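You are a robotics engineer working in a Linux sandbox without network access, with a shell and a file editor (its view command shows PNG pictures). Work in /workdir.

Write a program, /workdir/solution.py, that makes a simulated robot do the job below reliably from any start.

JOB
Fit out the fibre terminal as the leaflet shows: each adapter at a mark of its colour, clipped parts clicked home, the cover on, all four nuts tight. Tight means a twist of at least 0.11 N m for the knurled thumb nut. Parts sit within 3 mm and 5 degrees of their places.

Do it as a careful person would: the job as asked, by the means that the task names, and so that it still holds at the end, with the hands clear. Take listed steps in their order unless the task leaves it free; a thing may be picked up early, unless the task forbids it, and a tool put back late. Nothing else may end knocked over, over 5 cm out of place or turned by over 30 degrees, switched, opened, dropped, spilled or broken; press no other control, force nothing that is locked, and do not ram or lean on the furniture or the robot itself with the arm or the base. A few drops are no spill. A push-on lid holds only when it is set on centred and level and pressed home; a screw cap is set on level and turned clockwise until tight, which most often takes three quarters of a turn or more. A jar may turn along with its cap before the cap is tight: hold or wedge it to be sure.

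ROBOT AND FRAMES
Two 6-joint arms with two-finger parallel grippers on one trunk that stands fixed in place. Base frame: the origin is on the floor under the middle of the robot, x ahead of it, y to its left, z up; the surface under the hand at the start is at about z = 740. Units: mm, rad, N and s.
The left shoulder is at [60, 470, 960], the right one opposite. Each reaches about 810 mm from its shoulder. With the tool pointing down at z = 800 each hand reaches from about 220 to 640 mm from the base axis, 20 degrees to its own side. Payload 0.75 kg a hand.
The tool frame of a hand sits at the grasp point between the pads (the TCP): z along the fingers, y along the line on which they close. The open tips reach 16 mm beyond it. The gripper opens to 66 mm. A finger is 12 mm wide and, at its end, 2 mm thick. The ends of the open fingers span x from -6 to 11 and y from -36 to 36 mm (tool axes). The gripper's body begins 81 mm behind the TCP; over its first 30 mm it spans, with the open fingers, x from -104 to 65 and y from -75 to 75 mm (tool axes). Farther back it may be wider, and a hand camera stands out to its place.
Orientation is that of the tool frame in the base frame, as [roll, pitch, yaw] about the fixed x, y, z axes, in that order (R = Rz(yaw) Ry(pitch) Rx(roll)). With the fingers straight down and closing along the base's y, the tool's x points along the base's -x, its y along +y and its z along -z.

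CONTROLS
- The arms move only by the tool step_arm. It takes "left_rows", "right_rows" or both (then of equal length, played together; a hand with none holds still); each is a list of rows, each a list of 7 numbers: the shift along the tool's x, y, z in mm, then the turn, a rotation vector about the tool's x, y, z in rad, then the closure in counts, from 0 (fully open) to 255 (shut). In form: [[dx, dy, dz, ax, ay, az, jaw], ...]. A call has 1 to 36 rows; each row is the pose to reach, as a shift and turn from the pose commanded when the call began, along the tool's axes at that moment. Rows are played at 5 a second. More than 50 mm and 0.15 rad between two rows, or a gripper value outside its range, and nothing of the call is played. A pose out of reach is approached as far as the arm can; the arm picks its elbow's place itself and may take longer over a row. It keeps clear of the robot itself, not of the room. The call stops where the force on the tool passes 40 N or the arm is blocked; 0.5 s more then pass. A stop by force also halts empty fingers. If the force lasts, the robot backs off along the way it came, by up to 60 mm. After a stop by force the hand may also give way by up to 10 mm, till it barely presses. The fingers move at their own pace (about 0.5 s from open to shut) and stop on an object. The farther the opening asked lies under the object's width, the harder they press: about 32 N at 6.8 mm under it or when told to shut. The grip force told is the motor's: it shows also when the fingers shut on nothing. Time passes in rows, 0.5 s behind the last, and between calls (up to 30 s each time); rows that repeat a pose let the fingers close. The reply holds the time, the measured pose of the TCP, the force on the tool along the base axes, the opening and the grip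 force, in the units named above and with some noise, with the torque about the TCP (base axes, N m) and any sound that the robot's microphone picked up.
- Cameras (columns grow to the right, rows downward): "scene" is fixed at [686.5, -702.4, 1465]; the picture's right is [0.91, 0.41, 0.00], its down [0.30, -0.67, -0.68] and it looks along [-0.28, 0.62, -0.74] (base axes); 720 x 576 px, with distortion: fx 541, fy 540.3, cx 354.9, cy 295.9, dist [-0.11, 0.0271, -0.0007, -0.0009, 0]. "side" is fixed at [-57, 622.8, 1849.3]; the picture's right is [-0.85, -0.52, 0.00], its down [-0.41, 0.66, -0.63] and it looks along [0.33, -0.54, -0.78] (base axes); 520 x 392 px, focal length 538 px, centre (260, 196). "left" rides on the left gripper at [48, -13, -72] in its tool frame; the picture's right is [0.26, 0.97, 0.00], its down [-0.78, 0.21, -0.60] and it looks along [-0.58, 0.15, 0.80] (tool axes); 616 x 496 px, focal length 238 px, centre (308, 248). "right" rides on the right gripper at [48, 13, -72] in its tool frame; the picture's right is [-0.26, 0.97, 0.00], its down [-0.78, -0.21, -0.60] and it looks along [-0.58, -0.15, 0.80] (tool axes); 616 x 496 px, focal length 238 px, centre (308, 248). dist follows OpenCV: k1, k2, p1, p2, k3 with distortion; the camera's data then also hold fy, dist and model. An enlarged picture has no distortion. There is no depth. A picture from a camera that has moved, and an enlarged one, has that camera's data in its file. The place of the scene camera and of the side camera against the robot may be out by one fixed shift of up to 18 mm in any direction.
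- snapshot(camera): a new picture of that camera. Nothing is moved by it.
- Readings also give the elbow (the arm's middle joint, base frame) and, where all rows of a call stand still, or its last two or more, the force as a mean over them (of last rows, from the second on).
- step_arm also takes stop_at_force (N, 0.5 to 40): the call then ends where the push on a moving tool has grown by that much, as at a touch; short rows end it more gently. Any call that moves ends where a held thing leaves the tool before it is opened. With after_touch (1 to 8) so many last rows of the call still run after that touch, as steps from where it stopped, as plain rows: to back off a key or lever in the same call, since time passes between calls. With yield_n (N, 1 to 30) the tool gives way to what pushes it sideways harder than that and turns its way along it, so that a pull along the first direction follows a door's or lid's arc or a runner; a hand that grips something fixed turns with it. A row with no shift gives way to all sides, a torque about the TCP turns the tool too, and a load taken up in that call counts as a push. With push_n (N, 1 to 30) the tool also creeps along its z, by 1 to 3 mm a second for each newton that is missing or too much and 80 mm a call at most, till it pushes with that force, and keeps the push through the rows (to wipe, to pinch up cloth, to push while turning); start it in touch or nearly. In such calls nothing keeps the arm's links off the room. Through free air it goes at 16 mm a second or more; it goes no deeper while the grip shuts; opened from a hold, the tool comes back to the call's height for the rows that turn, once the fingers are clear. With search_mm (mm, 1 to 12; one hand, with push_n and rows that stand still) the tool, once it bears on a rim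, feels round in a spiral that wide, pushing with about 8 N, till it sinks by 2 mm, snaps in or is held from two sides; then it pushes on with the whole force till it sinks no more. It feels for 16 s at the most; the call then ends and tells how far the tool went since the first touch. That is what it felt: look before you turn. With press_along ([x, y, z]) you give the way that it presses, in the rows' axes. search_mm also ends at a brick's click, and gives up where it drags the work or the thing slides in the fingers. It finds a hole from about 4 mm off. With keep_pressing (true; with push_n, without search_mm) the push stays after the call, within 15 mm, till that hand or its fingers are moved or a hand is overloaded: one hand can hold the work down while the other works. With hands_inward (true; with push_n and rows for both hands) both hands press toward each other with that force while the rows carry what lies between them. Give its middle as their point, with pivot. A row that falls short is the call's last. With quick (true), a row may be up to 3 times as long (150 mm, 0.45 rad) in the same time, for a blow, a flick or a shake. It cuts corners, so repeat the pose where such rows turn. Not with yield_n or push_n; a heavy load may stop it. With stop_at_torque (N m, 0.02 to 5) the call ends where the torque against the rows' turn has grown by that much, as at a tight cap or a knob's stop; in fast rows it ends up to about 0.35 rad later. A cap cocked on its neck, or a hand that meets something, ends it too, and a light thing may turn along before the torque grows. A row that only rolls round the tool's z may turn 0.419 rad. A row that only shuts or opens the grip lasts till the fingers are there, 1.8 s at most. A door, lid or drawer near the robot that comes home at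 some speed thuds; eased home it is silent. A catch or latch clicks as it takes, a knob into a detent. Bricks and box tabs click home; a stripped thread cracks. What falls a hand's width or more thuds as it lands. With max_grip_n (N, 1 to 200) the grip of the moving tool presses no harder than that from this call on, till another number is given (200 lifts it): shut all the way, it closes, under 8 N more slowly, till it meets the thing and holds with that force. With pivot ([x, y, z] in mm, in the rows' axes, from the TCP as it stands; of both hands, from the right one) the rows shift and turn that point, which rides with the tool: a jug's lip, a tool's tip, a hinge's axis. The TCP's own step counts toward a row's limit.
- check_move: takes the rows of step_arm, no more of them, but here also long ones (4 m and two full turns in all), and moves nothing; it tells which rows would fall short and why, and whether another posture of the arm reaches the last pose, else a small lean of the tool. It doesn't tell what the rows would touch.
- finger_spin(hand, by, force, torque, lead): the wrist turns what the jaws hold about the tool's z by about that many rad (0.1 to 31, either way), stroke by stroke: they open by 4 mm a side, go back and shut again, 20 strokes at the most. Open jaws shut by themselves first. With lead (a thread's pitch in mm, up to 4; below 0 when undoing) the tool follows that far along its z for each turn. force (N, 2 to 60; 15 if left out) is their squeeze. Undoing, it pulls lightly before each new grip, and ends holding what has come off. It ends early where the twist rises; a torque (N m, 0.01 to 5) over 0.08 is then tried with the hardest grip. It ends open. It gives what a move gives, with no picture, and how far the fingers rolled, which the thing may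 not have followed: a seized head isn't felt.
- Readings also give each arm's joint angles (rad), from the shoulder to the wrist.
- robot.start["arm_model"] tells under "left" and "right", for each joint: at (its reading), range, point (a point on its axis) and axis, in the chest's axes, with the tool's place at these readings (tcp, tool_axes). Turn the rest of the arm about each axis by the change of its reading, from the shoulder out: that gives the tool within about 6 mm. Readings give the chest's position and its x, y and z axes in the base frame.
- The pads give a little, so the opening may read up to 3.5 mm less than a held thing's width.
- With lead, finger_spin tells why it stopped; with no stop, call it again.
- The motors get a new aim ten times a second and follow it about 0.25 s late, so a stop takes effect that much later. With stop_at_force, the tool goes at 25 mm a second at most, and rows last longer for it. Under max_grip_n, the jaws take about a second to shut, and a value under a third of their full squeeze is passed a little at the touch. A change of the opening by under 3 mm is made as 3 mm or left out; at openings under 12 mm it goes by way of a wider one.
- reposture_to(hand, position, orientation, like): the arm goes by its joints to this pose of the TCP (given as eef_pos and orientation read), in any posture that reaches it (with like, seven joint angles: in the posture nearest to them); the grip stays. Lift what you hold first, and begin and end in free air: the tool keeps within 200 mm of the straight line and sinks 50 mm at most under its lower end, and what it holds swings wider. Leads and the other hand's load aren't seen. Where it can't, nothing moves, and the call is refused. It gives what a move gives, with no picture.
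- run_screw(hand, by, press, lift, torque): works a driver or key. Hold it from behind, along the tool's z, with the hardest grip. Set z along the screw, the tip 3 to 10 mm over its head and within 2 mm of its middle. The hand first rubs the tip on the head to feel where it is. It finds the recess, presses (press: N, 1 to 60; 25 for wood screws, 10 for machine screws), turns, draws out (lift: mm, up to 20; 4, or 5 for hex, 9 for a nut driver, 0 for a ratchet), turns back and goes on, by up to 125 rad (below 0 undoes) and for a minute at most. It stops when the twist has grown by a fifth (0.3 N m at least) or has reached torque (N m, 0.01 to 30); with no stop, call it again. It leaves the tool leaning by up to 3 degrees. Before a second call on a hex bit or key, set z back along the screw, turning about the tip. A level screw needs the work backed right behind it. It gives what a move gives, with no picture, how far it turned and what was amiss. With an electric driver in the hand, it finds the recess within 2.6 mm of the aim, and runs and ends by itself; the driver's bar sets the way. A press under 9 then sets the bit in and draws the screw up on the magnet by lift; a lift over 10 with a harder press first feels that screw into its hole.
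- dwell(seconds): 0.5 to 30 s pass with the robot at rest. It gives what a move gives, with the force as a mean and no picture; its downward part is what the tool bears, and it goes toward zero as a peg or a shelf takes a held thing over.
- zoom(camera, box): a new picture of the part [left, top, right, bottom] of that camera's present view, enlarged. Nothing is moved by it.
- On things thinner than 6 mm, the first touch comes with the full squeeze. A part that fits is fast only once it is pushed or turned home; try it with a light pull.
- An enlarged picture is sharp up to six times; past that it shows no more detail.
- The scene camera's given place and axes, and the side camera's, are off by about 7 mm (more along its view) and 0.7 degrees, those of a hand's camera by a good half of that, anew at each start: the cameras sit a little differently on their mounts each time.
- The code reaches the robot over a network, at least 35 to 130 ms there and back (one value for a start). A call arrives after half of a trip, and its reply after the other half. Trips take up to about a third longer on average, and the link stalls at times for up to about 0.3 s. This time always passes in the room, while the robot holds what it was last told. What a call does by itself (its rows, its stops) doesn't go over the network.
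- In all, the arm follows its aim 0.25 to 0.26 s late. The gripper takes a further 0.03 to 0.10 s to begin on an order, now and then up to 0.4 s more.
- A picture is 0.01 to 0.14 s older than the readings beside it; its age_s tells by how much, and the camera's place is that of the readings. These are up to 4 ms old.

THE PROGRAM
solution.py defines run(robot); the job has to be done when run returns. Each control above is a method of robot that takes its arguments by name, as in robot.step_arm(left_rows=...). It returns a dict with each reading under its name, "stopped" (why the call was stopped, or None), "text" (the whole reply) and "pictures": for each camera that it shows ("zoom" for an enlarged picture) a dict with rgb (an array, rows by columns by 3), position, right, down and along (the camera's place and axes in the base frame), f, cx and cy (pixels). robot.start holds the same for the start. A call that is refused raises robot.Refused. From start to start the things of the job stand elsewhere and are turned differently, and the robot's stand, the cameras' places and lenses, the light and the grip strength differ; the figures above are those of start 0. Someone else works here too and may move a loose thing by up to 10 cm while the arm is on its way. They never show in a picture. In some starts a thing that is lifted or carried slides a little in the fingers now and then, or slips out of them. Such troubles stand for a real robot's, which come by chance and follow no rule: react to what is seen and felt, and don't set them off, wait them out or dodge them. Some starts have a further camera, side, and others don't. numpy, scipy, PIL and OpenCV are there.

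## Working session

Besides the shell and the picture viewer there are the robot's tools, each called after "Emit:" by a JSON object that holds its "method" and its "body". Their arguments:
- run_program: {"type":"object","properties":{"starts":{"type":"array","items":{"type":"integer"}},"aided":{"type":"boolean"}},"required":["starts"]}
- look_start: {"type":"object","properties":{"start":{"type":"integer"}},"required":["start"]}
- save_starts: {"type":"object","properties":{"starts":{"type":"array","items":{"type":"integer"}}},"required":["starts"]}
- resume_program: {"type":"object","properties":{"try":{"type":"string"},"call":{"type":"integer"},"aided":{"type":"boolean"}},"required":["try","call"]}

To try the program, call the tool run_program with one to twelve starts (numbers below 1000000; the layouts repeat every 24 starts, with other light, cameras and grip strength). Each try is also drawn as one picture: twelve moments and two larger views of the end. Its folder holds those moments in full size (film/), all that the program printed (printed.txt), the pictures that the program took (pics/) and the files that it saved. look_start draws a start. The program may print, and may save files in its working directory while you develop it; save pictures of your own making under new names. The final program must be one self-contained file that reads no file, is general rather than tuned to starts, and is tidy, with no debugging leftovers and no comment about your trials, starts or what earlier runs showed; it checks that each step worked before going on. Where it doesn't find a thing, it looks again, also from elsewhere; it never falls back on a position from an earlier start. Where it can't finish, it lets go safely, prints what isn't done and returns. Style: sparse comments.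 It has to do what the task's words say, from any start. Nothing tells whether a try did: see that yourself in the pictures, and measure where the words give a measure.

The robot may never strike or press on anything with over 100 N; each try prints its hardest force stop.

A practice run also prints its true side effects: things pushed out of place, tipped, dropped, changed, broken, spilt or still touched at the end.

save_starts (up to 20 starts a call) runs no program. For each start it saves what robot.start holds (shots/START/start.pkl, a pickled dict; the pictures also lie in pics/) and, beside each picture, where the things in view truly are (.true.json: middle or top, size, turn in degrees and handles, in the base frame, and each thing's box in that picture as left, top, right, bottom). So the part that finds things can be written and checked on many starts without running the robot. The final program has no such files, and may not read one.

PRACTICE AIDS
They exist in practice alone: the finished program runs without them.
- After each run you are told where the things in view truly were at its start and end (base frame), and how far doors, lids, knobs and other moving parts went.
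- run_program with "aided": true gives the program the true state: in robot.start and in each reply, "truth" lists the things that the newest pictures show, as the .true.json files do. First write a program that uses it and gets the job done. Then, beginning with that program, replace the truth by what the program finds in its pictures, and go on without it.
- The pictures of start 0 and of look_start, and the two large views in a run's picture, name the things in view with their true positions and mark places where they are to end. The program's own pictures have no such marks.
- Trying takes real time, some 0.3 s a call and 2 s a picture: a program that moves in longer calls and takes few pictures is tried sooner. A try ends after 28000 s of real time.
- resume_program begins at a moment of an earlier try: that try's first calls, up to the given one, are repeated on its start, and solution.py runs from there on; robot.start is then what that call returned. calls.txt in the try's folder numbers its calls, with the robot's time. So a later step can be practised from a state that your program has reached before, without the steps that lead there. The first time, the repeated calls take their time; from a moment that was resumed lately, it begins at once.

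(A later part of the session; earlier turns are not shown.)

```bash
cd /workdir; sed -n 150,307p src/i_plan.py
```

```text
        turn = poses(np.c_[spot, 0 * yaw], about(2, yaw))
        rest = kind.resting(settled @ T[:3, :3], 0, 0)
        tools = turn @ kind.resting(tipped @ T[:3, :3], 0, 0) @ inv(T) @ grip.tools
        tools[:, 2, 3] += 0.5
        cost = grip.cost + strain(arm, tools) + wish(spot) + 0.1 * np.abs(yaw) + norm(spot - T[:2, 3], axis=1) / 600
        cost += relief.whim * rng.random(1500)
        best = np.argsort(cost)[:min(np.isfinite(cost).sum(), 400)]
        if len(best):
            foot = apply(rest, kind.hull) @ np.swapaxes(turn[best, :3, :3], 1, 2) + turn[best, None, :3, 3]
            room = look_up(relief.room, foot).min(1)
            free = (room > 6) & (relief.clearance(tools[best], grip.width + 12) > 0.3)
            total = np.where(free, cost[best] + 2 * np.maximum(1 - room / 24, 0), np.inf)
            found += [Move(arm, grip, tools[best[i]], turn[best[i]] @ rest, total[i])
                      for i in np.argsort(total)[:limit] if free[i]]
    return found


def varied(grips, count):
    """The best grips that differ in their leaning."""
    chosen = []
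    for k, tool in enumerate(grips.tools):
        if len(chosen) < count and all(np.abs(tool[:3, :3] - grips.tools[j, :3, :3]).max() > 0.19 for j in chosen):
            chosen.append(k)
    return grips[np.array(chosen, int)]


def carries(arm, kind, T, around, without, wish, limit=2):
    grips = varied(carrying_grips(kind, T).feasible(arm, around), 12)
    return set_downs(arm, kind, grips, T, lambda grip: (np.eye(3), np.eye(3)), without, wish, limit)


def tippings(arm, kind, T, around, without, wish, limit=2):
    """Moves that tip a part over by a quarter turn towards standing; it drops the last bit by itself."""
    top = T[:3, 2]
    ways = [way for way in cross_ways(kind, T) if abs(np.cos(way[0]) * top[0] + np.sin(way[0]) * top[1]) < 0.3 and way[2] < 30]
    if abs(top[2]) > 0.7 and not kind.round:
        ways = ways[:1] if len(ways) < 2 else [max(ways, key=lambda way: abs(np.cos(way[0] - heading(T[:3, 0]))))]
    if not ways:
        return []
    grips = grips_on(kind, T, ways, tilts=(-38, -43, -47, 30, 35), skews=(0,))
    if abs(top[2]) < 0.7:
        grips = grips[grips.tools[:, :3, 2] @ top < 0]

    def after(grip):
        axis, quarter = -np.sign(grip.tilt) * grip.tools[:3, 1], PI / 2 - kind.lean * np.sign(top[2])
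        return rot(axis * (min(quarter, PI / 2) - RESIDUE)), rot(axis * quarter)

    return set_downs(arm, kind, varied(grips.feasible(arm, around), 4), T, after, without, wish, limit)


def near_shoulders(arms, avoid=None):
    """A wish for spots that are well within the reach of one of these arms."""
    def wish(spots):
        r = np.min([norm(spots - arm.chain.shoulder[:2], axis=1) for arm in arms], 0)
        cost = (np.maximum(r - 480, 0) / 90) ** 2 + (np.maximum(285 - spots[:, 0], 0) / 40) ** 2
        return cost if avoid is None else np.where(avoid(spots), np.inf, cost)
    return wish


def dragging(arm, part, own, without, usable):
    """The best move that draws a part into more room under the shut fingertips, if there is one."""
    sizes = part.kind.bulk.size * (np.abs(part.T[2, :3]) < 0.7)
    yaw, tilt, dx, dy, along = combos(np.arange(24) * PI / 12, rad((0, 15, -15, 30, -30, -38, -44)),
                                      (-3, 0, 3), (-3, 0, 3), np.array([0, 0.35, -0.35]) * sizes.max())
    R, off = about(2, yaw) @ DOWN @ about(1, tilt), np.c_[dx, dy, 0 * dx] + along[:, None] * part.T[:3, sizes.argmax()]
    tools = poses(part.middle + off - R @ np.array([PAD_X, 0, TIP]), R)
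    tools[:, 2, 3] -= own.clearance(tools, 0)
    touches = Grips(tools, 0 * yaw, 0 * yaw, tilt, (tilt / 0.4) ** 2 + norm(off, axis=1) / 6).feasible(arm, without)[:120]
    hull, best = apply(part.T, part.kind.hull), None
    crowded = cv2.GaussianBlur(((without.fine > hull[:, 2].min() + 3) | (usable == 0)).astype(np.float32), (0, 0), 7)
    for way in 28 * about(2, np.arange(16 if len(touches) else 0) * PI / 8)[:, 0]:
        steps = np.linspace(0.25, 1, 4)[:, None] * way
        passed = [poses(touches.tools[:, :3, 3] + step, touches.tools[:, :3, :3]) for step in steps]
        cost = (touches.cost + strain(arm, passed[-1]) + 20 * look_up(crowded, hull + steps[:, None]).mean()
                + near_shoulders([arm])((part.middle + way)[None, :2]) + without.whim * CHANCE.random() / 4)
        cost[np.min([without.clearance(at, 0) for at in passed], 0) < 0.3] = np.inf
        k = cost.argmin()
        if cost[k] < (best.cost if best else np.inf):
            best = Move(arm, touches[k], passed[-1][k], shifted(part.T, way), cost[k])
    return best


class Planner:
    """Finds the few moves that bring a part upright to where a fitting arm can take it."""

    def __init__(self, arms, relief_with, kind):
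        self.arms, self.relief_with, self.kind = arms, relief_with, kind
        self.without = relief_with(None)

    def take(self, T, takers):
        """The best arm and grip for fitting the part that lies at T, if any."""
        if T[2, 2] < 0.9:
            return None
        around = self.relief_with(T)
        options = [(arm, fitting_grips(self.kind, T).feasible(arm, around)) for arm in takers]
        options = [(arm, grips[0]) for arm, grips in options if len(grips)]
        return min(options, key=lambda option: option[1].cost, default=None)

    def moves(self, T, takers, tip):
        around, wish = self.relief_with(T), near_shoulders(takers)
        found = [move for arm in self.arms
                 for move in (tippings if tip else carries)(arm, self.kind, T, around, self.without, wish)]
        return sorted(found, key=lambda move: move.cost)

    def route(self, T, takers, depth):
        """A list of that many moves after which the part can be taken, or None."""
        if depth == 0:
            return [] if self.take(T, takers) else None
        quarters = 0 if T[2, 2] > 0.9 else 1 if abs(T[2, 2]) < 0.7 else 2
        options = self.moves(T, takers if depth == 1 else self.arms, True)[:6] if 0 < quarters <= depth else []
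        if quarters < depth:
            options += self.moves(T, takers, False)[:(12, 8, 4, 3)[depth - 1]]
        for move in options:
            rest = self.route(move.T, takers, depth - 1)
            if rest is not None:
                return [move] + rest
        return None


def shell_distance(points, spots, yaws):
    """How far points lie outside the shell, for each of its poses."""
    d = points[None, :, :2] - spots[:, None]
    cos, sin = np.cos(yaws)[:, None], np.sin(yaws)[:, None]
    x, y = np.abs(d[..., 0] * cos + d[..., 1] * sin), np.abs(d[..., 1] * cos - d[..., 0] * sin)
    return np.minimum(np.hypot(np.maximum(x - 100, 0), np.maximum(y - 69, 0)), np.hypot(np.maximum(x - 113, 0), y) - 8)


def swept_distance(points, W, spots, yaws):
    """The same along the shell's straight way from W to each pose."""
    yaw = heading(W[:, 0])
    return np.min([shell_distance(points, W[:2, 3] + s * (spots - W[:2, 3]), yaw + s * (yaws - yaw))
                   for s in (0.25, 0.5, 0.75, 1)], 0)


def shell_places(arms, W, sites, parts, usable):
    """Poses to drag the shell to so that every site is in reach, with the parts in the way, easiest first."""
    dx, dy, turn = combos(np.arange(-200, 101, 10.0), np.arange(-200, 201, 10.0), rad(np.arange(-90, 91, 7.5)))
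    spots, yaws = W[:2, 3] + np.c_[dx, dy], heading(W[:, 0]) + turn
    place = lambda P: P @ np.swapaxes(about(2, yaws), 1, 2)[..., :2] + spots[:, None]
    at = place(np.array([site.at[:3, 3] for site in sites]))
    reach = np.min([norm(at - arm.chain.shoulder[:2], axis=2) for arm in arms], 0)
    cost = ((np.maximum(reach.max(1) - 550, 0) / 22) ** 2 + (np.maximum(300 - at[..., 0].min(1), 0) / 40) ** 2
            + np.hypot(dx, dy) / 250 + 0.5 * np.abs(turn) + 0.7 * ((dx != 0) | (dy != 0) | (turn != 0)))
    rim = np.array([(x, y, 0) for x in (-95, 0, 95) for y in (-63, 63)] + [(x, 0, 0) for x in COVER_STUDS])
    good = (reach.max(1) < 582) & (at[..., 0].min(1) > 250) & look_up(usable, place(rim)).all(1)
    for part in parts:
        if part.kind is cover:
            shoulder = min((arm.chain.shoulder for arm in arms), key=lambda p: norm(p - part.middle))
            good &= norm(spots - shoulder[:2], axis=1) < 578
    spots, yaws, cost = spots[good], yaws[good], cost[good]
    moved = (norm(spots - W[:2, 3], axis=1) > 1) | (np.abs(yaws - heading(W[:, 0])) > 0.01)
    blocked = []
    for part in parts:
        foot = np.unique(np.round(apply(part.T, part.kind.hull)[:, :2] / 4) * 4, axis=0)
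        blocked.append(moved & (swept_distance(foot, W, spots, yaws).min(1) < 10))
        cost = cost + blocked[-1] * {cover: 8, deck: 1.6}.get(part.kind, 1)
    return [(flat(*spots[k], TABLE, yaws[k]), [part for part, b in zip(parts, blocked) if b[k]])
            for k in np.argsort(cost)[:200]]
```

```bash
cd /workdir; cat src/n_job.py
```

```text
# ---------------------------------------------------------------- the job

class Job(Fitter):
    def planner(self, part):
        return Planner(self.arms, lambda T: self.relief(part, [] if T is None else [Part(part.kind, T)]), part.kind)

    def carry(self, part, move):
        if not self.pick(move.arm, part, move.grip):
            return False
        if shell_distance(part.middle[None], self.W[None, :2, 3], heading(self.W[:, :1])).max() <= 0:
            move.arm.slide(shifted(move.arm.tool, Z * 20), 5)
            self.sight_shell(move.arm)  # a wedged part would take it along
        self.set_down(move.arm, move.release)
        part.T, part.perched = levelled(part.kind, move.T), False
        return True

    def shove(self, part):
        """Drags a part that no grip gets round a little way, and has it looked for again."""
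        own, without = Relief(self.ground, self.usable, [part]), self.relief(part)
        moves = filter(None, (dragging(arm, part, own, without, self.usable) for arm in self.arms))
        move = min(moves, key=lambda move: move.cost, default=None)
        if move and self.reach(move.arm, part, move.grip) is not None:
            arm, way = move.arm, (move.release - move.grip.tools)[:3, 3]
            aim = arm.tool
            for _ in range(3):
                arm.play([self.push(arm, aim, 3)] * 2)
            SAY("shove", way, (arm.tool - aim)[:3, 3], arm.force)
            arm.play([self.push(arm, aim, 3, way * s) for s in np.linspace(0, 1, 10)])
            SAY("shoved", (arm.tool - aim)[:3, 3], arm.force)
            arm.slide(shifted(arm.tool, Z * 30), 10)
            part.T, self.shell.lost = move.T, part.perched
        elif part.perched:
            self.mirages.append(part)
        raise Lost(part, "cannot be taken as it lies")

    def shell_grip(self, goal):
        """An arm and grip with which the shell can be taken here and let go at the goal."""
        options = []
        for arm in self.arms:
            grips = carrying_grips(shell_kind, self.W).feasible(arm, self.relief())
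            if len(grips):
                ends = goal @ inv(self.W) @ grips.tools
                cost = grips.cost + strain(arm, ends) + 9 * (np.abs(arm.chain.ik(ends) - arm.chain.ik(grips.tools))[:, 5] > 2.5)
                cost[Relief(self.ground, self.usable, []).clearance(ends, grips.opening) < 3] = np.inf
                options.append((cost.min(), arm, grips[cost.argmin()]))
        cost, arm, grip = min(options, key=lambda option: option[0], default=(np.inf, None, None))
        return (arm, grip) if cost < 6 else None

    def clearing(self, part, goal):
        """The best move that takes a part out of the shell's way."""
        def in_the_way(spots):
            return swept_distance(spots, self.W, goal[None, :2, 3], yaws)[0] < 16 + part.kind.radius

        yaws = np.array([heading(self.W[:, 0]) + wrap(heading(goal[:, 0]) - heading(self.W[:, 0]))])
        around, without = self.relief(), self.relief(part, [Part(shell_kind, goal)])
        moves = [move for arm in self.arms
                 for move in carries(arm, part.kind, part.T, around, without, near_shoulders(self.arms, in_the_way))]
        return min(moves, key=lambda move: move.cost, default=None)

    def place_shell(self):
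        """Draws the shell to where every site is within reach, after clearing its way."""
        sites = [site for site in self.sites if not site.done]
        self.rescue()
        places = shell_places(self.arms, self.W, sites, self.loose, self.usable)[:60]
        for limit, (goal, blockers) in product((1.1, 1.3, 3), places):
            if not all(fitters(self.arms, site, goal, (limit,)) for site in sites):
                continue
            if np.allclose(goal[:2], self.W[:2], atol=0.5):
                return
            found = self.shell_grip(goal)
            if found and all(self.clearing(part, goal) for part in blockers):
                break
        else:
            raise Trouble("there is no place for the shell within reach")
        SAY("shell goal", goal[:2, 3], np.degrees(heading(goal[:, 0])), [part.kind.name for part in blockers])
        for part in blockers:
            moves = (self.clearing(part, goal) for _ in range(3))
            if not any(move and self.carry(part, move) for move in moves):
                raise Trouble("the shell's way cannot be cleared")
        arm, grip = found
        if not self.pick(arm, self.shell, grip):
            raise Trouble("the shell stands a little differently")
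        start, turn = self.W, wrap(heading(goal[:, 0]) - heading(self.W[:, 0]))
        count = int(max(norm((goal - start)[:2, 3]) / 9, abs(turn) / 0.06)) + 2
        way = [shifted(start, (goal - start)[:3, 3] * s + Z * 3) @ turned(Z, turn * s) for s in np.linspace(0, 1, count)]
        arm.glide([arm.chain.ik(W @ inv(self.grasp)) for W in way + way[-1:] + [shifted(way[-1], -Z * 3.5)]])
        self.shell.T = levelled(shell_kind, arm.tool @ self.grasp)
        self.let_go(arm, rise=70)
        self.sight_shell(arm)

    def rescue(self):
        """Lays what has fallen on other things back on the table, unless it has fallen into its place."""
        site = next(site for site in self.sites if not site.done)
        for part in [part for part in self.loose if part.perched]:
            kind, place = part.kind, Part(site.kind, self.W @ site.at)
            off, R = part.middle - place.middle, place.T[:3, :3].T @ part.T[:3, :3]
            if (kind is site.kind and not kind.clicks and not site.filled and norm(off[:2]) < 2.5
                    and off[2] < (site.entry + 1 if kind is nut else 2.5) and R[2, 2] > 0.99
                    and (kind.round or abs(R[0, 0]) > 0.99)):
                site.filled = True
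                self.loose.remove(part)
                continue
            toppled = abs(part.T[2, 2]) < 0.7 and lies_flat(kind, part.T, tilt=25) and self.outside_shell(part)
            options = (self.planner(part).moves(part.T, self.arms, tip) for tip in (toppled, toppled, False, False, True))
            if self.setbacks in (5, 8) or not any(moves and self.carry(part, moves[0]) for moves in options):
                self.shove(part)

    def fetch(self, site):
        """Takes a part for the site, after setting it upright and within reach if need be; returns the arm."""
        takers = fitters(self.arms, site, self.W)
        for _ in range(20):
            parts = sorted((part for part in self.loose if part.kind is site.kind),
                           key=lambda part: norm(part.middle - self.W[:3, 3]))
            if not parts:
                raise Trouble("no " + site.kind.name + " is to be seen")
            routes = ((part, self.planner(part).route(part.T, takers, depth)) for depth in range(5) for part in parts)
            part, route = next((pair for pair in routes if pair[1] is not None), (parts[0], None))
            if route is None:
                self.shove(part)
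            if route:
                SAY("carry", part.kind.name, len(route), np.degrees(route[0].grip.tilt), route[0].T[:2, 3])
                self.carry(part, route[0])
            else:
                arm, grip = self.planner(part).take(part.T, takers) or (None, None)
                if arm and self.pick(arm, part, grip):
                    return arm
        raise Trouble("the " + site.kind.name + " could not be set upright within reach")

    def insert(self, site):
        """Brings a part into its site and lets go of it there."""
        kind, arm = site.kind, self.fetch(site)
        part, snaps = self.held, arm.snaps
        for attempt in range(3):
            home, aim = self.enter(arm, site)
            if kind is nut:
                site.turn, site.tight = 0.0, False
                arm.play([arm.command(arm.q)])
                self.spin(arm, site, STROKE - arm.q[5])
                self.held, site.filled = None, True
                return self.loose.remove(part)
            if arm.snaps == snaps:
                self.press(arm, site, home, aim)
            self.check_hold(arm)
            if arm.snaps > snaps or (not kind.clicks and arm.tool[2, 3] < home[2, 3] + 3):
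                self.let_go(arm)
                self.loose.remove(part)
                site.filled = True
                return
            aside, height = abs(gap(home, arm.tool)[1]), arm.tool[2, 3] - home[2, 3]
            arm.slide(shifted(home, Z * (site.entry + 10)), 4)
            if kind.alike and kind.clicks and aside < 1.7 + 0.5 * attempt and height < (4 if attempt else 0.5):
                part.T = kind.upended(part.T)
                raise Trouble("the " + kind.name + " does not click, so it is upside down")
        raise Trouble("the " + kind.name + " does not go home")

    def install(self, site):
        hiding = site.kind in (deck, cover) and not self.setbacks  # these would hide what has fallen into the shell
        for kind in self.missing() if not site.filled else ():
            if hiding or (kind is site.kind and not any(part.kind is kind for part in self.loose)):
                self.search(Part(kind, self.W @ site.at))
        self.rescue()
        if not site.filled:
            ahead = [other for other in self.sites if not other.done] if site.kind in (deck, cover) else [site]
            if not all(fitters(self.arms, other, self.W) for other in ahead):
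                self.place_shell()
            self.insert(site)
        elif site.kind is nut and not site.tight:
            self.confirm(site)
        if site.kind is nut and not site.tight:
            self.tighten(site)
        if not site.kind.clicks:
            self.confirm(site)
        elif not site.done:
            site.done = True
            self.sight_shell(self.hand)
        site.done = True

    def recover(self):
        """Frees the hand and brings what is known of the bench up to date."""
        arm, part = self.hand, self.held
        near, bumped = arm.tool[:3, 3], arm.stop and "left the tool" not in arm.stop
        if part is self.shell or (part is not None and self.dropped(arm)):
            part.T, part.lost = arm.tool @ self.grasp, True
            if part is self.shell:
                part.T = levelled(shell_kind, part.T)
            self.let_go(arm)
        elif part is not None:
            self.set_down(arm, shifted(self.taken_at, Z * 0.7))
        if self.shell.lost or bumped or self.setbacks in (4, 8):
            arm.stay(3, jaw=OPEN)
            _, view, fit = self.find_shell(self.arms, [self.W])
            self.shell.T, self.shell.lost = view.camera @ fit.T, False
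        if self.setbacks in (3, 6):
            self.recheck(near)
        for part in [part for part in self.loose if part.lost]:
            self.loose.remove(part)
            self.search(part)

    def persist(self, step, *arguments, tries=12):
        """Runs a step, and after each trouble puts things in order and runs it again."""
        self.snags = []
        for self.setbacks in range(tries):
            try:
                if self.setbacks and self.sites:
                    self.recover()
                return step(*arguments)
            except (Trouble, self.robot.Refused) as error:
                trouble = str(error)
                print("Trying again:", trouble)
                SAY("  at call", self.robot.n)
        raise Trouble(trouble)

    def prepare(self):
        self.sites = leaflet_steps(self.get_bearings())
        self.survey()

    def work(self):
        self.persist(self.prepare, tries=2)
        self.persist(self.place_shell)
        for site in self.sites:
            MARK_STEP(self, site)
            self.persist(self.install, site)

    def finish(self):
        """Puts back whatever is still held and takes both hands away."""
        if self.held is not None:
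            self.persist(self.recover, tries=2)
        for arm in self.arms:
            self.persist(self.park, arm, tries=2)


def run(robot):
    job = Job(robot)
    for stage in (job.work, job.finish):
        try:
            stage()
        except Trouble as trouble:
            print("Stopped:", trouble)
    left = [site.kind.name for site in job.sites if not site.done]
    print("Not done: " + (", ".join(left) or "any step") if left or not job.sites else "The terminal is fitted out.")
```

```bash
cd /workdir; cat dev/t81.py; sed -n 1,150p src/i_plan.py
```

```text
from x5 import *
b=load('/workdir/runs/049_start98/s02.pkl',Job)
p=[p for p in b.loose if p.kind is splitter][0]
arm=b.arms[1]; R0=p.T[:3,:3]
def test(x,y,yaw):
    p.T=splitter.resting(rot(Z*rad(yaw))@R0,x,y)
    t=time.time()
    own, without = Relief(b.ground, b.usable, [p]), b.relief(p)
    m=dragging(arm,p,own,without,b.usable); t=time.time()-t
    g=carrying_grips(splitter,p.T).feasible(arm,b.relief())
    print(x,y,yaw,'r %.0f'%norm(p.middle[:2]-arm.chain.shoulder[:2]),'grips',len(g),'drag',m and (np.degrees(m.grip.tilt).round(),(m.T-p.T)[:2,3].round(),round(m.cost,1),(apply(m.grip.tools,(PAD_X,0,TIP))-p.middle).round(1)),'%.1fs'%t)
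test(724.6,193.3,5)
test(700,205,5)
for x in (700,720,735,750,765):
    for yaw in (5,50,95): test(x,240,yaw)


# ---------------------------------------------------------------- planning grips and moves

def levelled(kind, T):
    """The resting pose on the table that is nearest to T."""
    R = T[:3, :3]
    k = np.abs(R[2]).argmax()
    aside = kind.round and abs(R[2, 2]) < 0.7
    now, up = (R[:, 2], unit(R[:, 2] * [1, 1, 0]) + Z * np.tan(kind.lean)) if aside else (R[:, k], Z * np.sign(R[2, k]))
    return kind.resting(rot(unit(np.cross(now, up)) * angle_between(now, up)) @ R, *apply(T, kind.bulk.centre)[:2])


def lies_flat(kind, T, height=2.5, tilt=7):
    rest = levelled(kind, T)
    return apply(T, kind.bulk.centre)[2] < apply(rest, kind.bulk.centre)[2] + height and norm(gap(T, rest)[3:]) < rad(tilt)


def strain(arm, tools):
    """A cost of reaching tool poses: small in the middle of the arm's range, infinite beyond it."""
    q = arm.chain.ik(tools)
    over = lambda value, width: np.maximum(value / width, 0) ** 2
    cost = (over(1.0 - q[..., 2], 0.4) + over(q[..., 1] - 1.1, 0.12) + over(0.7 - q[..., 4], 0.3)
            + over(q[..., 4] - 1.85, 0.3) + over(np.abs(q[..., 3]) - 0.7, 0.8) + over(np.abs(q[..., 5]) - 1.9, 1.6))
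    cost[~within_reach(q)] = np.inf
    near = np.isfinite(cost) & (tools[:, 0, 3] < 360)
    leeway = arm.leeway(q[near])
    cost[near] += np.where(leeway > 11.5, over(24 - leeway, 11), np.inf)
    for barred in arm.barred:
        away = (q - barred) ** 2 @ (1, 1, 1, 1, 1, 0.3)
        cost += np.where(away > 0.005, 3 * np.exp(-away / 0.1), np.inf)
    return cost


def combos(*values):
    return [v.ravel() for v in np.meshgrid(*map(np.asarray, values), indexing="ij")]


def cross_ways(kind, T):
    """The level directions across which a part can be gripped: heading, width, and its length the other way."""
    R = T[:3, :3]
    if kind.round and abs(R[2, 2]) > 0.7:
        return [(a, kind.spans[0], 0) for a in np.arange(12) * PI / 12]
    if kind.round:
        return [(heading(R[:, 2]) + PI / 2, kind.spans[0], 0), (heading(R[:, 2]), kind.spans[2], 0)]
    level = np.argsort(np.abs(R[2]))[:2]
    return [(heading(R[:, i]), kind.spans[i], min(kind.spans[j], 70)) for i, j in (level, level[::-1]) if kind.spans[i] < 58]


class Grips:
    """Tool poses that grip a part, with the jaws' openings, the widths gripped and their costs."""

    def __init__(self, tools, opening, width, tilt, cost):
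        self.tools, self.opening, self.width, self.tilt, self.cost = tools, opening, width, tilt, cost

    def __len__(self):
        return len(self.cost)

    def __getitem__(self, i):
        return Grips(self.tools[i], self.opening[i], self.width[i], self.tilt[i], self.cost[i])

    def feasible(self, arm, relief):
        """Those that the arm can take without touching anything, best first."""
        failures = sum((norm(self.tools[:, :3, 3] - T[:3, 3], axis=1) < 9)
                       & (norm(self.tools[:, :3, :3] - T[:3, :3], axis=(1, 2)) < 0.3) for T in relief.snags)
        cost = self.cost + strain(arm, self.tools) + relief.whim * CHANCE.random(len(self))
        cost += np.where(failures < 2, 1.5 * failures, np.inf)
        grips = Grips(self.tools, self.opening, self.width, self.tilt, cost)[np.isfinite(cost)]
        if len(grips):
            clear = relief.clearance(grips.tools, grips.opening)
            roomy = relief.clearance(grips.tools, grips.opening + 5)
            grips.cost = np.where(clear > 0.3, grips.cost + 0.5 * (roomy < 0.3), np.inf)
        order = np.argsort(grips.cost)
        return grips[order[np.isfinite(grips.cost[order])]]


def grips_on(kind, T, ways, tilts=(0,), rolls=(0,), skews=(0,), shifts=(0,), lifts=(0,), pad=PAD_X):
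    """Grips across the given ways: tilted about the closing line, rolled, askew, shifted along the part or higher up."""
    way, side, tilt, roll, skew, shift, lift, gap_each = combos(range(len(ways)), (0, PI), rad(tilts), rad(rolls),
                                                                rad(skews), shifts, lifts, (8, 4.5, 2.5))
    floor, slant = 1.2, np.sqrt(max(1 - np.max(T[2, :3] ** 2), 0)) * kind.spans.min()
    angle, width, length = np.array(ways)[way].T
    R = about(2, angle + side + skew - PI / 2) @ DOWN @ about(1, tilt) @ about(0, roll)
    pinch = apply(T, kind.pinch if T[2, 2] > 0.9 else kind.bulk.centre)
    along = np.c_[-np.sin(angle), np.cos(angle), 0 * angle] * (shift * np.maximum(length - 24, 0) / 2)[:, None]
    tools = poses(pinch + along + lift[:, None] * Z - R @ np.array([pad, 0, TIP - 3.5]), R)
    opening = np.minimum(width / np.cos(skew) + 12 * np.abs(np.tan(skew)) + slant + 2 * gap_each, OPEN)
    lowest = (tools[:, 2, 3] + R[:, 2, 2] * TIP + np.minimum(R[:, 2, 0] * -1.6, R[:, 2, 0] * 8.3)
              - np.abs(R[:, 2, 1]) * (opening / 2 + 1.4))
    tools[:, 2, 3] += np.maximum(TABLE + floor - lowest, 0)
    top = apply(T, kind.hull)[:, 2].max()
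    higher_tip = np.maximum(lowest, TABLE + floor) + np.abs(R[:, 2, 1]) * (opening + width) / 2
    cost = ((tilt / 0.55) ** 2 + (roll / 0.2) ** 2 + (skew / 0.25) ** 2 + np.abs(shift) + 2.5 / gap_each
            + 0.01 * width + lift / 2.5)
    keep = (higher_tip < top - 2) & ((length > 24) | (shift == 0))
    return Grips(tools, opening, width, tilt, cost)[keep]


def fitting_grips(kind, T):
    """The upright grips with which a part goes into the shell."""
    ways = cross_ways(kind, T) if kind.round else [(heading(T[:3, kind.across]), kind.spans[kind.across], 0)]
    return grips_on(kind, T, ways, pad=1.0 if kind is nut else PAD_X)


def carrying_grips(kind, T):
    if kind is cover and not lies_flat(kind, T):
        return grips_on(kind, T, cross_ways(kind, T), (0, 12, -12, 24, -24), rolls=(0, 8, -8, 16, -16, 24, -24), lifts=(0, 2.5, 5))
    if kind in (shell_kind, cover):
        return grips_on(kind, T, cross_ways(kind, T), tilts=(0, 8, -8, 16, -16, 24, -24))
    crooked = {} if kind.round else dict(rolls=(0, 12, -12), skews=(0, 18, -18), shifts=(0, 1, -1))
    if not lies_flat(kind, T):
        return grips_on(kind, T, cross_ways(kind, T), (0, 14, -14, 28, -28, -40), lifts=(0, 2.5, 5), **crooked)
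    return grips_on(kind, T, cross_ways(kind, T), (0, 12, -12, 24, -24, 33, -33, 40, -40, -45, -49), **crooked)


def site_tools(site, W):
    """The tool poses in which a part can be held when it sits at its site."""
    kind, T = site.kind, W @ site.at
    ways = [(heading(T[:3, 1]), kind.spans[1], 0)]
    if kind is nut:
        ways = [(heading(T[:3, 1]) + a, kind.spans[1], 0) for a in np.arange(4) * PI / 4]
    return grips_on(kind, T, ways).tools[::3]


def fitters(arms, site, W, limits=(1.3, 3.0)):
    """The arms that reach a site with ease, or else those that just do."""
    efforts = [strain(arm, site_tools(site, W)).min() for arm in arms]
    limit = next((limit for limit in limits if min(efforts) < limit), 0)
    return [arm for arm, effort in zip(arms, efforts) if effort < limit]


class Move:
    """Picking a part up and setting it down elsewhere, where it comes to rest at T."""

    def __init__(self, arm, grip, release, T, cost):
        self.arm, self.grip, self.release, self.T, self.cost = arm, grip, release, T, cost


SPOTS = np.stack(combos(np.arange(200, 640, 12.0), np.arange(-520, 420, 12.0)), -1)
RESIDUE = rad(14)


def set_downs(arm, kind, grips, T, after, relief, wish, limit):
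    """Moves with one of the grips that leave the part turned by after (one rotation for each grip), or that about z."""
    spots = SPOTS[(look_up(relief.room, SPOTS) > kind.bulk.size.min() / 2 + 6) & np.isfinite(wish(SPOTS))]
    rng, found = np.random.default_rng(len(spots) + int(10 * relief.whim)), []
    for k in range(len(grips) if len(spots) else 0):
        grip, (tipped, settled) = grips[k], after(grips[k])
        spot, yaw = spots[rng.integers(len(spots), size=1500)], rng.uniform(-PI, PI, 1500)
        turn = poses(np.c_[spot, 0 * yaw], about(2, yaw))
```

```bash
cd /workdir; cat src/j_hands.py; cat src/e_chain.py; cat src/h_bench.py
```

```text
# ---------------------------------------------------------------- moving about, picking up and setting down

def fit_thing(view, shape, T, others, info, stages, reaches=(1.5, 0.8, 0.5), axes=None, enough=0.85):
    """Fits a shape that is expected at T in the base frame; info and stages are along the base's axes or the given ones."""
    F = pose(apply(T, shape.centre), axes)
    own, start = inv(F) @ T, inv(view.camera) @ F

    def edges(C):
        back = inv(view.camera @ C)
        return Edges(view, [(shape, own)], C, [(s, back @ at) for s, at in others], inv(F) @ pose(Z * TABLE), F[2, :3])

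    fit = Fit(start, -1)
    for first in range(len(stages)):
        if fit.support < enough:
            C = hunt(edges, start, np.zeros(3), stages[first:], 500)
            fit = max(fit, refine([edges(C)], C, start, info, reaches), key=lambda fit: fit.support)
    fit.world = view.camera @ fit.T @ own
    return fit


ON_TABLE = spread((6, 6, 0.7), (0.4, 0.4, 12))
NEARBY = (((2.5, 2.5, 0.3), (0.1, 0.1, 6), 0.002, 1.5), ((0.8, 0.8, 0.3), (0.1, 0.1, 2), 0.002, 0.6))
ANYHOW = spread((6, 6, 5), 12), (((3, 3, 1.5), 11, 0.01, 1.6), (1, 3.5, 0.005, 0.7))


def shows_underside(view, T):
    """Whether a standing grommet shows the dark grooves that run beside its web underneath."""
    x, y = np.meshgrid(np.linspace(-4.5, 4.5, 19), np.arange(-50, 51) / 10)
    uv = view.pixels(apply(T, np.stack([x, y, 0 * x + GROMMET.size[2]], -1)))
    across = np.median(view.sample(uv).mean(2), 1, keepdims=True)
    dips = cv2.morphologyEx(across, cv2.MORPH_BLACKHAT, np.ones((23, 1)))[12:-12]
    return T[2, 2] > 0.9 and unit(view.eye - T[:3, 3])[2] > 0.85 and view.shows(uv).all() and dips.sum() > 6


class Bench:
    """What is known of the table, and the arms' ways across it."""

    def __init__(self, robot):
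        self.robot = robot
        self.arms = [Arm(robot, "right"), Arm(robot, "left")]
        self.shell, self.loose, self.sites = Part(shell_kind, None), [], []
        self.ground = np.full(MAP_SIZE[::-1], TABLE, np.float32)
        self.ground[:PLATFORM_X] = PLATFORM_TOP
        self.usable = np.zeros(self.ground.shape, np.uint8)
        self.held, self.grasp, self.hand = None, None, self.arms[0]
        self.setbacks, self.mirages, self.snags = 0, [], []  # in this step; finds and grips that came to nothing

    @property
    def W(self):
        return self.shell.T

    def seated(self):
        return [Part(site.kind, self.W @ site.at) for site in self.sites if site.filled]

    def parts(self, but=None):
        return [part for part in [self.shell] + self.seated() + self.loose if part is not but and part is not self.held]

    def relief(self, but=None, extra=()):
        return Relief(self.ground, self.usable, self.parts(but) + list(extra), 0.7 * max(self.setbacks - 1, 0), self.snags)

    def around(self, point, but=None, within=70):
        return [(part.kind.shape, part.T) for part in self.parts(but)
                if norm((part.middle - point)[:2]) < within + part.kind.radius]

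    def park(self, arm):
        T = pose((300, 1.15 * arm.chain.shoulder[1], 990), DOWN)
        if norm(arm.tool[:3, 3] - T[:3, 3]) > 25:
            self.go(arm, T)

    def travel(self, arm, T, jaw=None):
        for other in self.arms:
            if other is not arm:
                self.park(other)
        self.hand = arm
        self.go(arm, T, jaw)

    def go(self, arm, T, jaw=None):
        """Up, across and down again, no higher than what lies between demands."""
        relief, start = self.relief(), arm.tool
        load = None if self.held is None else apply(self.grasp, self.held.kind.hull)
        opening = max(arm.opening, jaw or 0)
        lowest = lambda tool: apply(tool, np.vstack([FINGERS, BODY] + ([] if load is None else [load])))[:, 2].min()

        def column(tool, level):
            rise = max(level - lowest(tool), 0)
            tools = np.array([shifted(tool, Z * h) for h in np.linspace(0, rise, int(rise / 22) + 2)])
            return list(arm.chain.ik(tools, min(arm.chain.ik(tool)[2], FOLD)))

        far = norm((T - start)[:2, 3]) > 50
        for level in TABLE + np.array([22, 36, 52, 65, 85, 110, 150, 200])[2 * far:]:
            up, down = column(start, level), column(T, level)[::-1]
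            a, b = up[-1], down[0]
            count = int(np.abs((b - a) * [14, 12, 10, 8, 8, 8]).max()) + 2
            across_q = np.linspace(a, b, 6 * count)
            across = arm.chain.fk(across_q)
            if (min(relief.clearance(across, o, load).min() for o in (opening, arm.opening)) > 7
                    and arm.leeway(across_q).min() > 14):
                break
        s = np.linspace(0, 1, count + 1)[1:]
        across = [a + (b - a) * u for u in 0.5 * s + 0.25 * (1 - np.cos(PI * s))]
        rising = norm(up[-1] - up[0]) > 1e-3
        free = arm.glide(up[1:], rest=False) if rising and jaw is not None else True
        path = (up[1:] + [a] if rising and jaw is None else []) + across
        if not (free and arm.glide(path + ([b] + down[1:] if norm(down[-1] - b) > 1e-3 else []), jaw)):
            self.check_hold(arm)
            raise Trouble("the arm was stopped on its way")

    def sight_part(self, arm, part):
        """Fits a loose part from where the hand is; returns its pose as that arm sees it, or None."""
        view = close_up(arm, part.middle, part.kind.radius + 9)
        if view is None:
            return None
        fit = fit_thing(view, part.kind.shape, part.T, self.around(part.middle, part),
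                        *(ANYHOW if part.perched else (ON_TABLE, NEARBY)))
        LOG(view, fit, "sight " + part.kind.name)
        if fit.support < (0.7 if part.perched else 0.62) or fit.count < 30:
            return None
        return part.kind.upended(fit.world) if part.kind is grommet and shows_underside(view, fit.world) else fit.world

    def reach(self, arm, part, grip):
        """Has a last look at the part and brings the fingers down to it; returns its pose, or None if it lies differently."""
        kind, planned = part.kind, part.T
        relief, back = self.relief(), nudge(grip.tools, (-7, 0, -45, 0, 0, 0))
        qs = arm.chain.ik(np.array([shifted(back, Z * h) for h in range(0, 110, 6)]), FOLD)
        clear = (relief.clearance(arm.chain.fk(qs), grip.opening + 8) > 5) & (arm.leeway(qs) > 14)
        self.snags.append(grip.tools)
        self.travel(arm, arm.chain.fk(qs[np.r_[clear[:-1], True].argmax()]), jaw=grip.opening)
        seen = self.sight_part(arm, part)
        if seen is None:
            self.mirages.append(part)
            raise Lost(part)
        if kind.round:
            seen = seen @ turned(Z, -gap(planned, seen)[5])
        part.T = seen if part.perched else levelled(kind, seen)
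        change = gap(planned, part.T)
        if norm(change[:3]) > 4 or norm(change[3:]) > 0.14:
            SAY("  differently", change)
            self.snags.pop()
            return None
        T = shifted(part.T, apply(seen, kind.bulk.centre) - part.middle)
        tool = T @ inv(planned) @ grip.tools
        above = shifted(tool, Z * max(apply(part.T, kind.hull)[:, 2].max() + 8 - apply(tool, Z * TIP)[2], 8))
        if relief.clearance(arm.chain.fk(np.array(arm.line(above, 6))), grip.opening).min() < 2:
            self.go(arm, above)
        aim = arm.settle_over(above, [Z * TIP], 1.1, 3)
        drop = (tool - above)[:3, 3]
        free = arm.glide([arm.chain.ik(shifted(aim, drop * s)) for s in (0.4, 0.75, 1)])
        for _ in range(2):
            SAY("  down", (arm.tool - tool)[:3, 3])
            if free and not -2.7 < arm.tool[2, 3] - tool[2, 3] < 1:
                drop = drop + np.clip((tool - arm.tool)[:3, 3], -3, 3)
                free = arm.glide([arm.chain.ik(shifted(aim, drop))])
        if not free or arm.tool[2, 3] > tool[2, 3] + 3:
            arm.slide(shifted(above, Z * 15))
            raise Trouble("the fingers did not get round the " + kind.name)
        SAY("pick", kind.name, arm.name, "miss", gap(tool, arm.tool)[:3], "z", seen[2, 3] - part.T[2, 3], "change", change[:3])
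        return T

    def pick(self, arm, part, grip):
        """Takes the part, unless it lies a little differently."""
        kind, T = part.kind, self.reach(arm, part, grip)
        if T is None:
            return False
        arm.stay(3, jaw=0)
        SAY("  opening", arm.opening, grip.width)
        loosely = part.perched or (kind is spool and T[2, 2] < 0.9)
        if not (0.6 * kind.spans.min() < arm.opening if loosely else -4.5 < arm.opening - grip.width < 3):
            arm.stay(2, jaw=grip.opening)
            arm.slide(shifted(arm.tool, Z * 30))
            self.mirages.append(part)
            raise Lost(part)
        self.snags.pop()
        self.held, self.grasp = part, inv(arm.tool) @ T
        self.grasp[1, 3] -= apply(self.grasp, kind.pinch if part.T[2, 2] > 0.9 else kind.bulk.centre)[1]
        self.taken_at, arm.load = arm.tool, kind.weight
        return True

    def dropped(self, arm):
        return arm.opening < 0.5 * self.held.kind.spans.min() or "left the tool" in arm.stop

    def check_hold(self, arm):
        if self.held is not None and arm is self.hand and self.dropped(arm):
            raise Trouble("the " + self.held.kind.name + " slipped out of the fingers")

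    def let_go(self, arm, rise=30):
        """Opens as wide as there is room, so that no finger catches on the way up."""
        openings = np.minimum(arm.opening + np.array([26, 20, 15, 11, 8]), OPEN)
        clear = self.relief().clearance(np.array([arm.tool] * 5), openings + 4)
        opening = openings[(clear >= min(clear[-1] - 0.3, 4)).argmax()]
        arm.load, self.held = 0.0, None
        for _ in range(2):
            if arm.opening < openings[-1] - 3:
                arm.play([arm.command(arm.q)] * 4, jaw=opening)
        SAY("  let go", opening, arm.opening, clear)
        if openings[-1] < arm.opening < opening - 2:
            arm.stay(3, jaw=arm.opening - 4)
        arm.slide(shifted(arm.tool, Z * rise), 10, rest=False)

    def set_down(self, arm, tool):
        self.travel(arm, shifted(tool, Z * 6))
        arm.slide(tool, 3)
        self.check_hold(arm)
        self.let_go(arm)


class Lost(Trouble):
    def __init__(self, part, why="is not where it should be"):
        super().__init__("the " + part.kind.name + " " + why)
        part.lost = True


# ---------------------------------------------------------------- kinematics

JOINTS = [0, 1, 3, 4, 5, 6]
TOOL_AT_ZERO = np.array([[0., 0, 1], [0, 1, 0], [-1, 0, 0]])
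DOWN = np.diag([-1., 1, -1])


def about(axis, angle):
    """Rotation matrices about x, y or z (0, 1, 2) for an array of angles."""
    angle = np.asarray(angle, float)
    i, j = (axis + 1) % 3, (axis + 2) % 3
    R = np.zeros(angle.shape + (3, 3))
    R[..., axis, axis] = 1
    R[..., i, i] = R[..., j, j] = np.cos(angle)
    R[..., j, i] = np.sin(angle)
    R[..., i, j] = -R[..., j, i]
    return R


class Chain:
    """Waist, shoulder, elbow and a spherical wrist, measured from the robot's arm model."""

    def __init__(self, model, height):
        P, at = np.array(model["point"])[JOINTS], np.array(model["at"])[JOINTS]
        axes, tcp = np.array(model["axis"])[JOINTS], np.array(model["tcp"])
        self.sign = np.sign([axes[0, 2], 1, 1, axes[3] @ (P[4] - P[2]), 1, axes[5] @ (tcp - P[4])])
        at = at * self.sign
        self.limits = np.sort(np.array(model["range"])[JOINTS].T * self.sign, 0) + [[0.01], [-0.01]]
        self.shoulder = P[1] + Z * height
        upper = P[2] - P[1]
        self.upper, self.fore, self.hand = norm(upper), norm(P[4] - P[2]), norm(tcp - P[4])
        self.crook = np.arctan2(upper @ rot(Z * at[0])[:, 0], upper[2]) - at[1]

    def frames(self, q):
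        """The tool's pose, and a point on each joint's axis with that axis, for one set of angles or a stack."""
        q = q.T
        waist = about(2, q[0])
        fore = waist @ about(1, q[1] + q[2] - PI / 2)
        rolled = fore @ about(0, q[3])
        hand = rolled @ about(1, q[4]) @ about(0, q[5])
        elbow = self.shoulder + (waist @ about(1, q[1] + self.crook))[..., 2] * self.upper
        wrist = elbow + fore[..., 0] * self.fore
        shoulder = self.shoulder + 0 * elbow
        points = np.array([shoulder, shoulder, elbow, wrist, wrist, wrist])
        axes = np.array([waist[..., 2], waist[..., 1], waist[..., 1], fore[..., 0], rolled[..., 1], hand[..., 0]])
        return poses(wrist + hand[..., 0] * self.hand, hand @ TOOL_AT_ZERO), points, axes

    def fk(self, q):
        return self.frames(q)[0]

    def jacobian(self, q, at=None):
        T, points, axes = self.frames(q)
        return np.vstack([np.cross(axes, (T[:3, 3] if at is None else at) - points).T, axes.T])

    def ik(self, T, fold=0.0):
        """Joint angles for one pose or a stack of them, elbow up; the arm falls short rather than fold less than that."""
        R = T[..., :3, :3]
        d = T[..., :3, 3] - R[..., 2] * self.hand - self.shoulder
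        waist, out, up = np.arctan2(d[..., 1], d[..., 0]), np.hypot(d[..., 0], d[..., 1]), d[..., 2]
        a, b = self.upper, self.fore
        bend = np.maximum(np.arccos(np.clip((out ** 2 + up ** 2 - a * a - b * b) / (2 * a * b), -1, 1)), fold - self.crook)
        lean = np.arctan2(out, up) - np.arctan2(b * np.sin(bend), a + b * np.cos(bend))
        M = np.swapaxes(about(2, waist) @ about(1, lean + bend - PI / 2), -1, -2) @ R @ TOOL_AT_ZERO.T
        return np.stack([waist, lean - self.crook, bend + self.crook, np.arctan2(M[..., 1, 0], -M[..., 2, 0]),
                         np.arccos(np.clip(M[..., 0, 0], -1, 1)), np.arctan2(M[..., 0, 1], M[..., 0, 2])], -1)


# ---------------------------------------------------------------- the bench

ON_SIDE = [rot(X * PI / 2), rot(-X * PI / 2)]


def solids(shape):
    """The corner points of each of a shape's solids."""
    boxes = [np.array([[x, y, z] for x in (a[0], b[0]) for y in (a[1], b[1]) for z in (a[2], b[2])])
             for a, b in zip(shape.lo, shape.hi)]
    ring = np.arange(12) * PI / 6
    return boxes + [np.array([[x + r * np.cos(a), y + r * np.sin(a), z] for a in ring for z in (z0, z1)])
                    for x, y, r, z0, z1, _ in shape.cyl]


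class Kind:
    """A sort of part: its look, the point where it is pinched, and the axis across which it is held for fitting."""

    def __init__(self, name, shape, count, pinch, across, clicks=True, alike=False, bulk=None, weight=0.0, spans=None,
                 ends=0, lean=0):
        self.name, self.shape, self.count, self.clicks, self.weight = name, shape, count, clicks, weight
        self.pinch, self.across, self.round = np.array(pinch, float), across, across is None
        self.alike = alike  # looks much the same upside down
        self.lean = rad(lean)  # how its axis rises when it lies on its side
        self.guided = np.array([(-ends, 0, 0), (ends, 0, 0)], float)
        self.bulk = bulk or shape
        self.spans = np.array(spans or shape.size, float)
        self.radius = norm(self.bulk.size) / 2
        lo, hi = self.bulk.centre - self.bulk.size / 2, self.bulk.centre + self.bulk.size / 2
        grid = np.stack(np.meshgrid(*(np.linspace(a, b, int((b - a) / 14) + 2) for a, b in zip(lo, hi))), -1).reshape(-1, 3)
        if not len(self.bulk.lo):
            grid[:, :2] *= np.minimum(hi[0] / np.maximum(norm(grid[:, :2], axis=1, keepdims=True), 1e-6), 1)
        self.hull, self.corners = grid, np.vstack(solids(self.bulk))

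    def resting(self, R, x, y):
        """The pose on the table with that orientation and the middle over x, y."""
        middle = R @ self.bulk.centre
        return pose((x - middle[0], y - middle[1], TABLE - (self.corners @ R[2]).min()), R)

    def upended(self, T):
        return T @ pose(self.bulk.centre) @ turned(X, PI) @ pose(-self.bulk.centre)


COVER_BULK = Shape([(x, x + 10, y, y + 8, 0, 18, GLASS) for x in range(-100, 100, 10) for y in range(-68, 68, 8)]
                   + painted(both([(100, 120, -9, 9, 0, 18)]) + [(-32, 32, -8, 8, 0, 33.4)], WHITE))
shell_kind = Kind("shell", SHELL, 1, (PINS[0], 20, 10), None, weight=1.5, spans=(12, 12, 99))
spool = Kind("spool", SPOOL, 2, (0, 0, 14.5), None, lean=18)
splitter = Kind("splitter", SPLITTER, 1, (0, 0, 12), 1, alike=True, ends=28)
blue_adapter, green_adapter = (Kind(name + " adapter", adapter_shape(colour, 0.45), 3, (0, 0, 5.3), 1, alike=True,
                                    bulk=adapter_shape(colour, 0), spans=(21, 27.3, 10))
                               for name, colour in (("blue", BLUE), ("green", GREEN)))
grommet = Kind("grommet", GROMMET, 2, (0, 0, 8), 1, alike=True)
clamp = Kind("clamp", CLAMP, 1, (0, 0, 5), 1, clicks=False, alike=True, ends=26)
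nut = Kind("nut", NUT, 4, (0, 0, 11), None, clicks=False)
deck = Kind("deck", DECK, 1, (0, 0, 5.5), 1, clicks=False, ends=43)
holder = Kind("holder", HOLDER, 2, (0, 0, 12), 1)
cover = Kind("cover", COVER, 1, (0, 0, 25), 1, clicks=False, bulk=COVER_BULK, weight=1.0, spans=(99, 16, 99), ends=111)
LOOSE = (spool, splitter, blue_adapter, green_adapter, grommet, clamp, nut, deck, holder, cover)


class Part:
    """A perched part lies on or against something, not flat on the table."""

    def __init__(self, kind, T, perched=False):
        self.kind, self.T, self.perched, self.lost = kind, T, perched, False

    @property
    def middle(self):
        return apply(self.T, self.kind.bulk.centre)


class Site:
    """A part's place in the shell; entry is how far above it the part first meets what guides it."""

    def __init__(self, kind, at, entry):
        self.kind, self.at, self.entry = kind, pose(at), entry
        self.filled, self.tight, self.done, self.turn = False, False, False, 0.0


def leaflet_steps(colours):
    deck_top = 15.65 + 3.6
    return ([Site(spool, (x, -10, 4), 14.3) for x in POSTS] + [Site(splitter, (46, -29, 4), 5.8)]
            + [Site(kind, (x, -63.5, 11.3), 10.7) for kind, x in zip(colours, SLOTS)]
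            + [Site(grommet, (x, 66.5, 7.1), 14.9) for x in NOTCHES] + [Site(clamp, (-57, 38, 12), 14)]
            + [Site(nut, (x, 38, 20), 6.0) for x in CLAMP_STUDS] + [Site(deck, (44, 20, 15.65), 10)]
            + [Site(holder, (44 + x, 20, deck_top), 4.8) for x in (-19, 19)] + [Site(cover, (0, 0, 22), 12.6)]
            + [Site(nut, (x, 0, 40), 7.3) for x in COVER_STUDS])


MAP_CORNER, MAP_SIZE = np.array([0.0, -800.0]), (1600, 900)
PLATFORM_X, PLATFORM_TOP = PLATFORM_EDGE + (7, 3)
METERS_X, METERS_TOP = 470, TABLE + 88  # instruments stand at the back, to the left of the parts


def cells(P):
    """Columns and rows of points in the 1 mm maps."""
    i = np.clip(np.round(P[..., :2] - MAP_CORNER), 0, np.array(MAP_SIZE[::-1]) - 1).astype(np.int32)
    return i[..., ::-1]


def look_up(chart, P):
    i = cells(P)
    return chart[i[..., 1], i[..., 0]]


def disc(radius):
    return cv2.getStructuringElement(cv2.MORPH_ELLIPSE, (2 * radius + 1,) * 2)


class Relief:
    """Heights of all that the hands must keep clear of, and the room left for setting things down.

    whim shuffles the choice among good grips, and those like the snags, which have failed, are shunned."""

    def __init__(self, ground, usable, parts, whim=0.0, snags=()):
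        heights, self.whim, self.snags = ground.copy(), whim, snags
        blocks = [apply(part.T, P) for part in parts for P in solids(part.kind.bulk)]
        for P in sorted(blocks, key=lambda P: P[:, 2].max()):
            cv2.fillConvexPoly(heights, cv2.convexHull(cells(P).copy()), float(P[:, 2].max()))
        heights = np.maximum(heights, ground)
        self.fine = cv2.dilate(heights, disc(1))
        self.coarse = cv2.dilate(heights, disc(8)) + 3
        meters = self.coarse[METERS_X:, MAP_SIZE[0] - usable.any(0)[::-1].argmax() + 23:]
        meters[:] = np.maximum(meters, METERS_TOP)
        self.room = cv2.distanceTransform((heights < TABLE + 1).astype(np.uint8), cv2.DIST_L2, 3) * usable

    def clearance(self, tools, opening, held=None):
        """The least height of the hand, and of points that it holds, over the relief, for a stack of tool poses."""
        R, p = np.swapaxes(tools[:, :3, :3], 1, 2), tools[:, None, :3, 3]
        apart = np.sign(FINGERS[:, 1:2]) * tools[:, None, :3, 1] * np.reshape(opening, (-1, 1, 1)) / 2
        body = BODY if held is None else np.vstack([BODY, held])
        return np.minimum(*((P[..., 2] - look_up(chart, P)).min(1)
                            for P, chart in ((FINGERS @ R + p + apart, self.fine), (body @ R + p, self.coarse))))
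```

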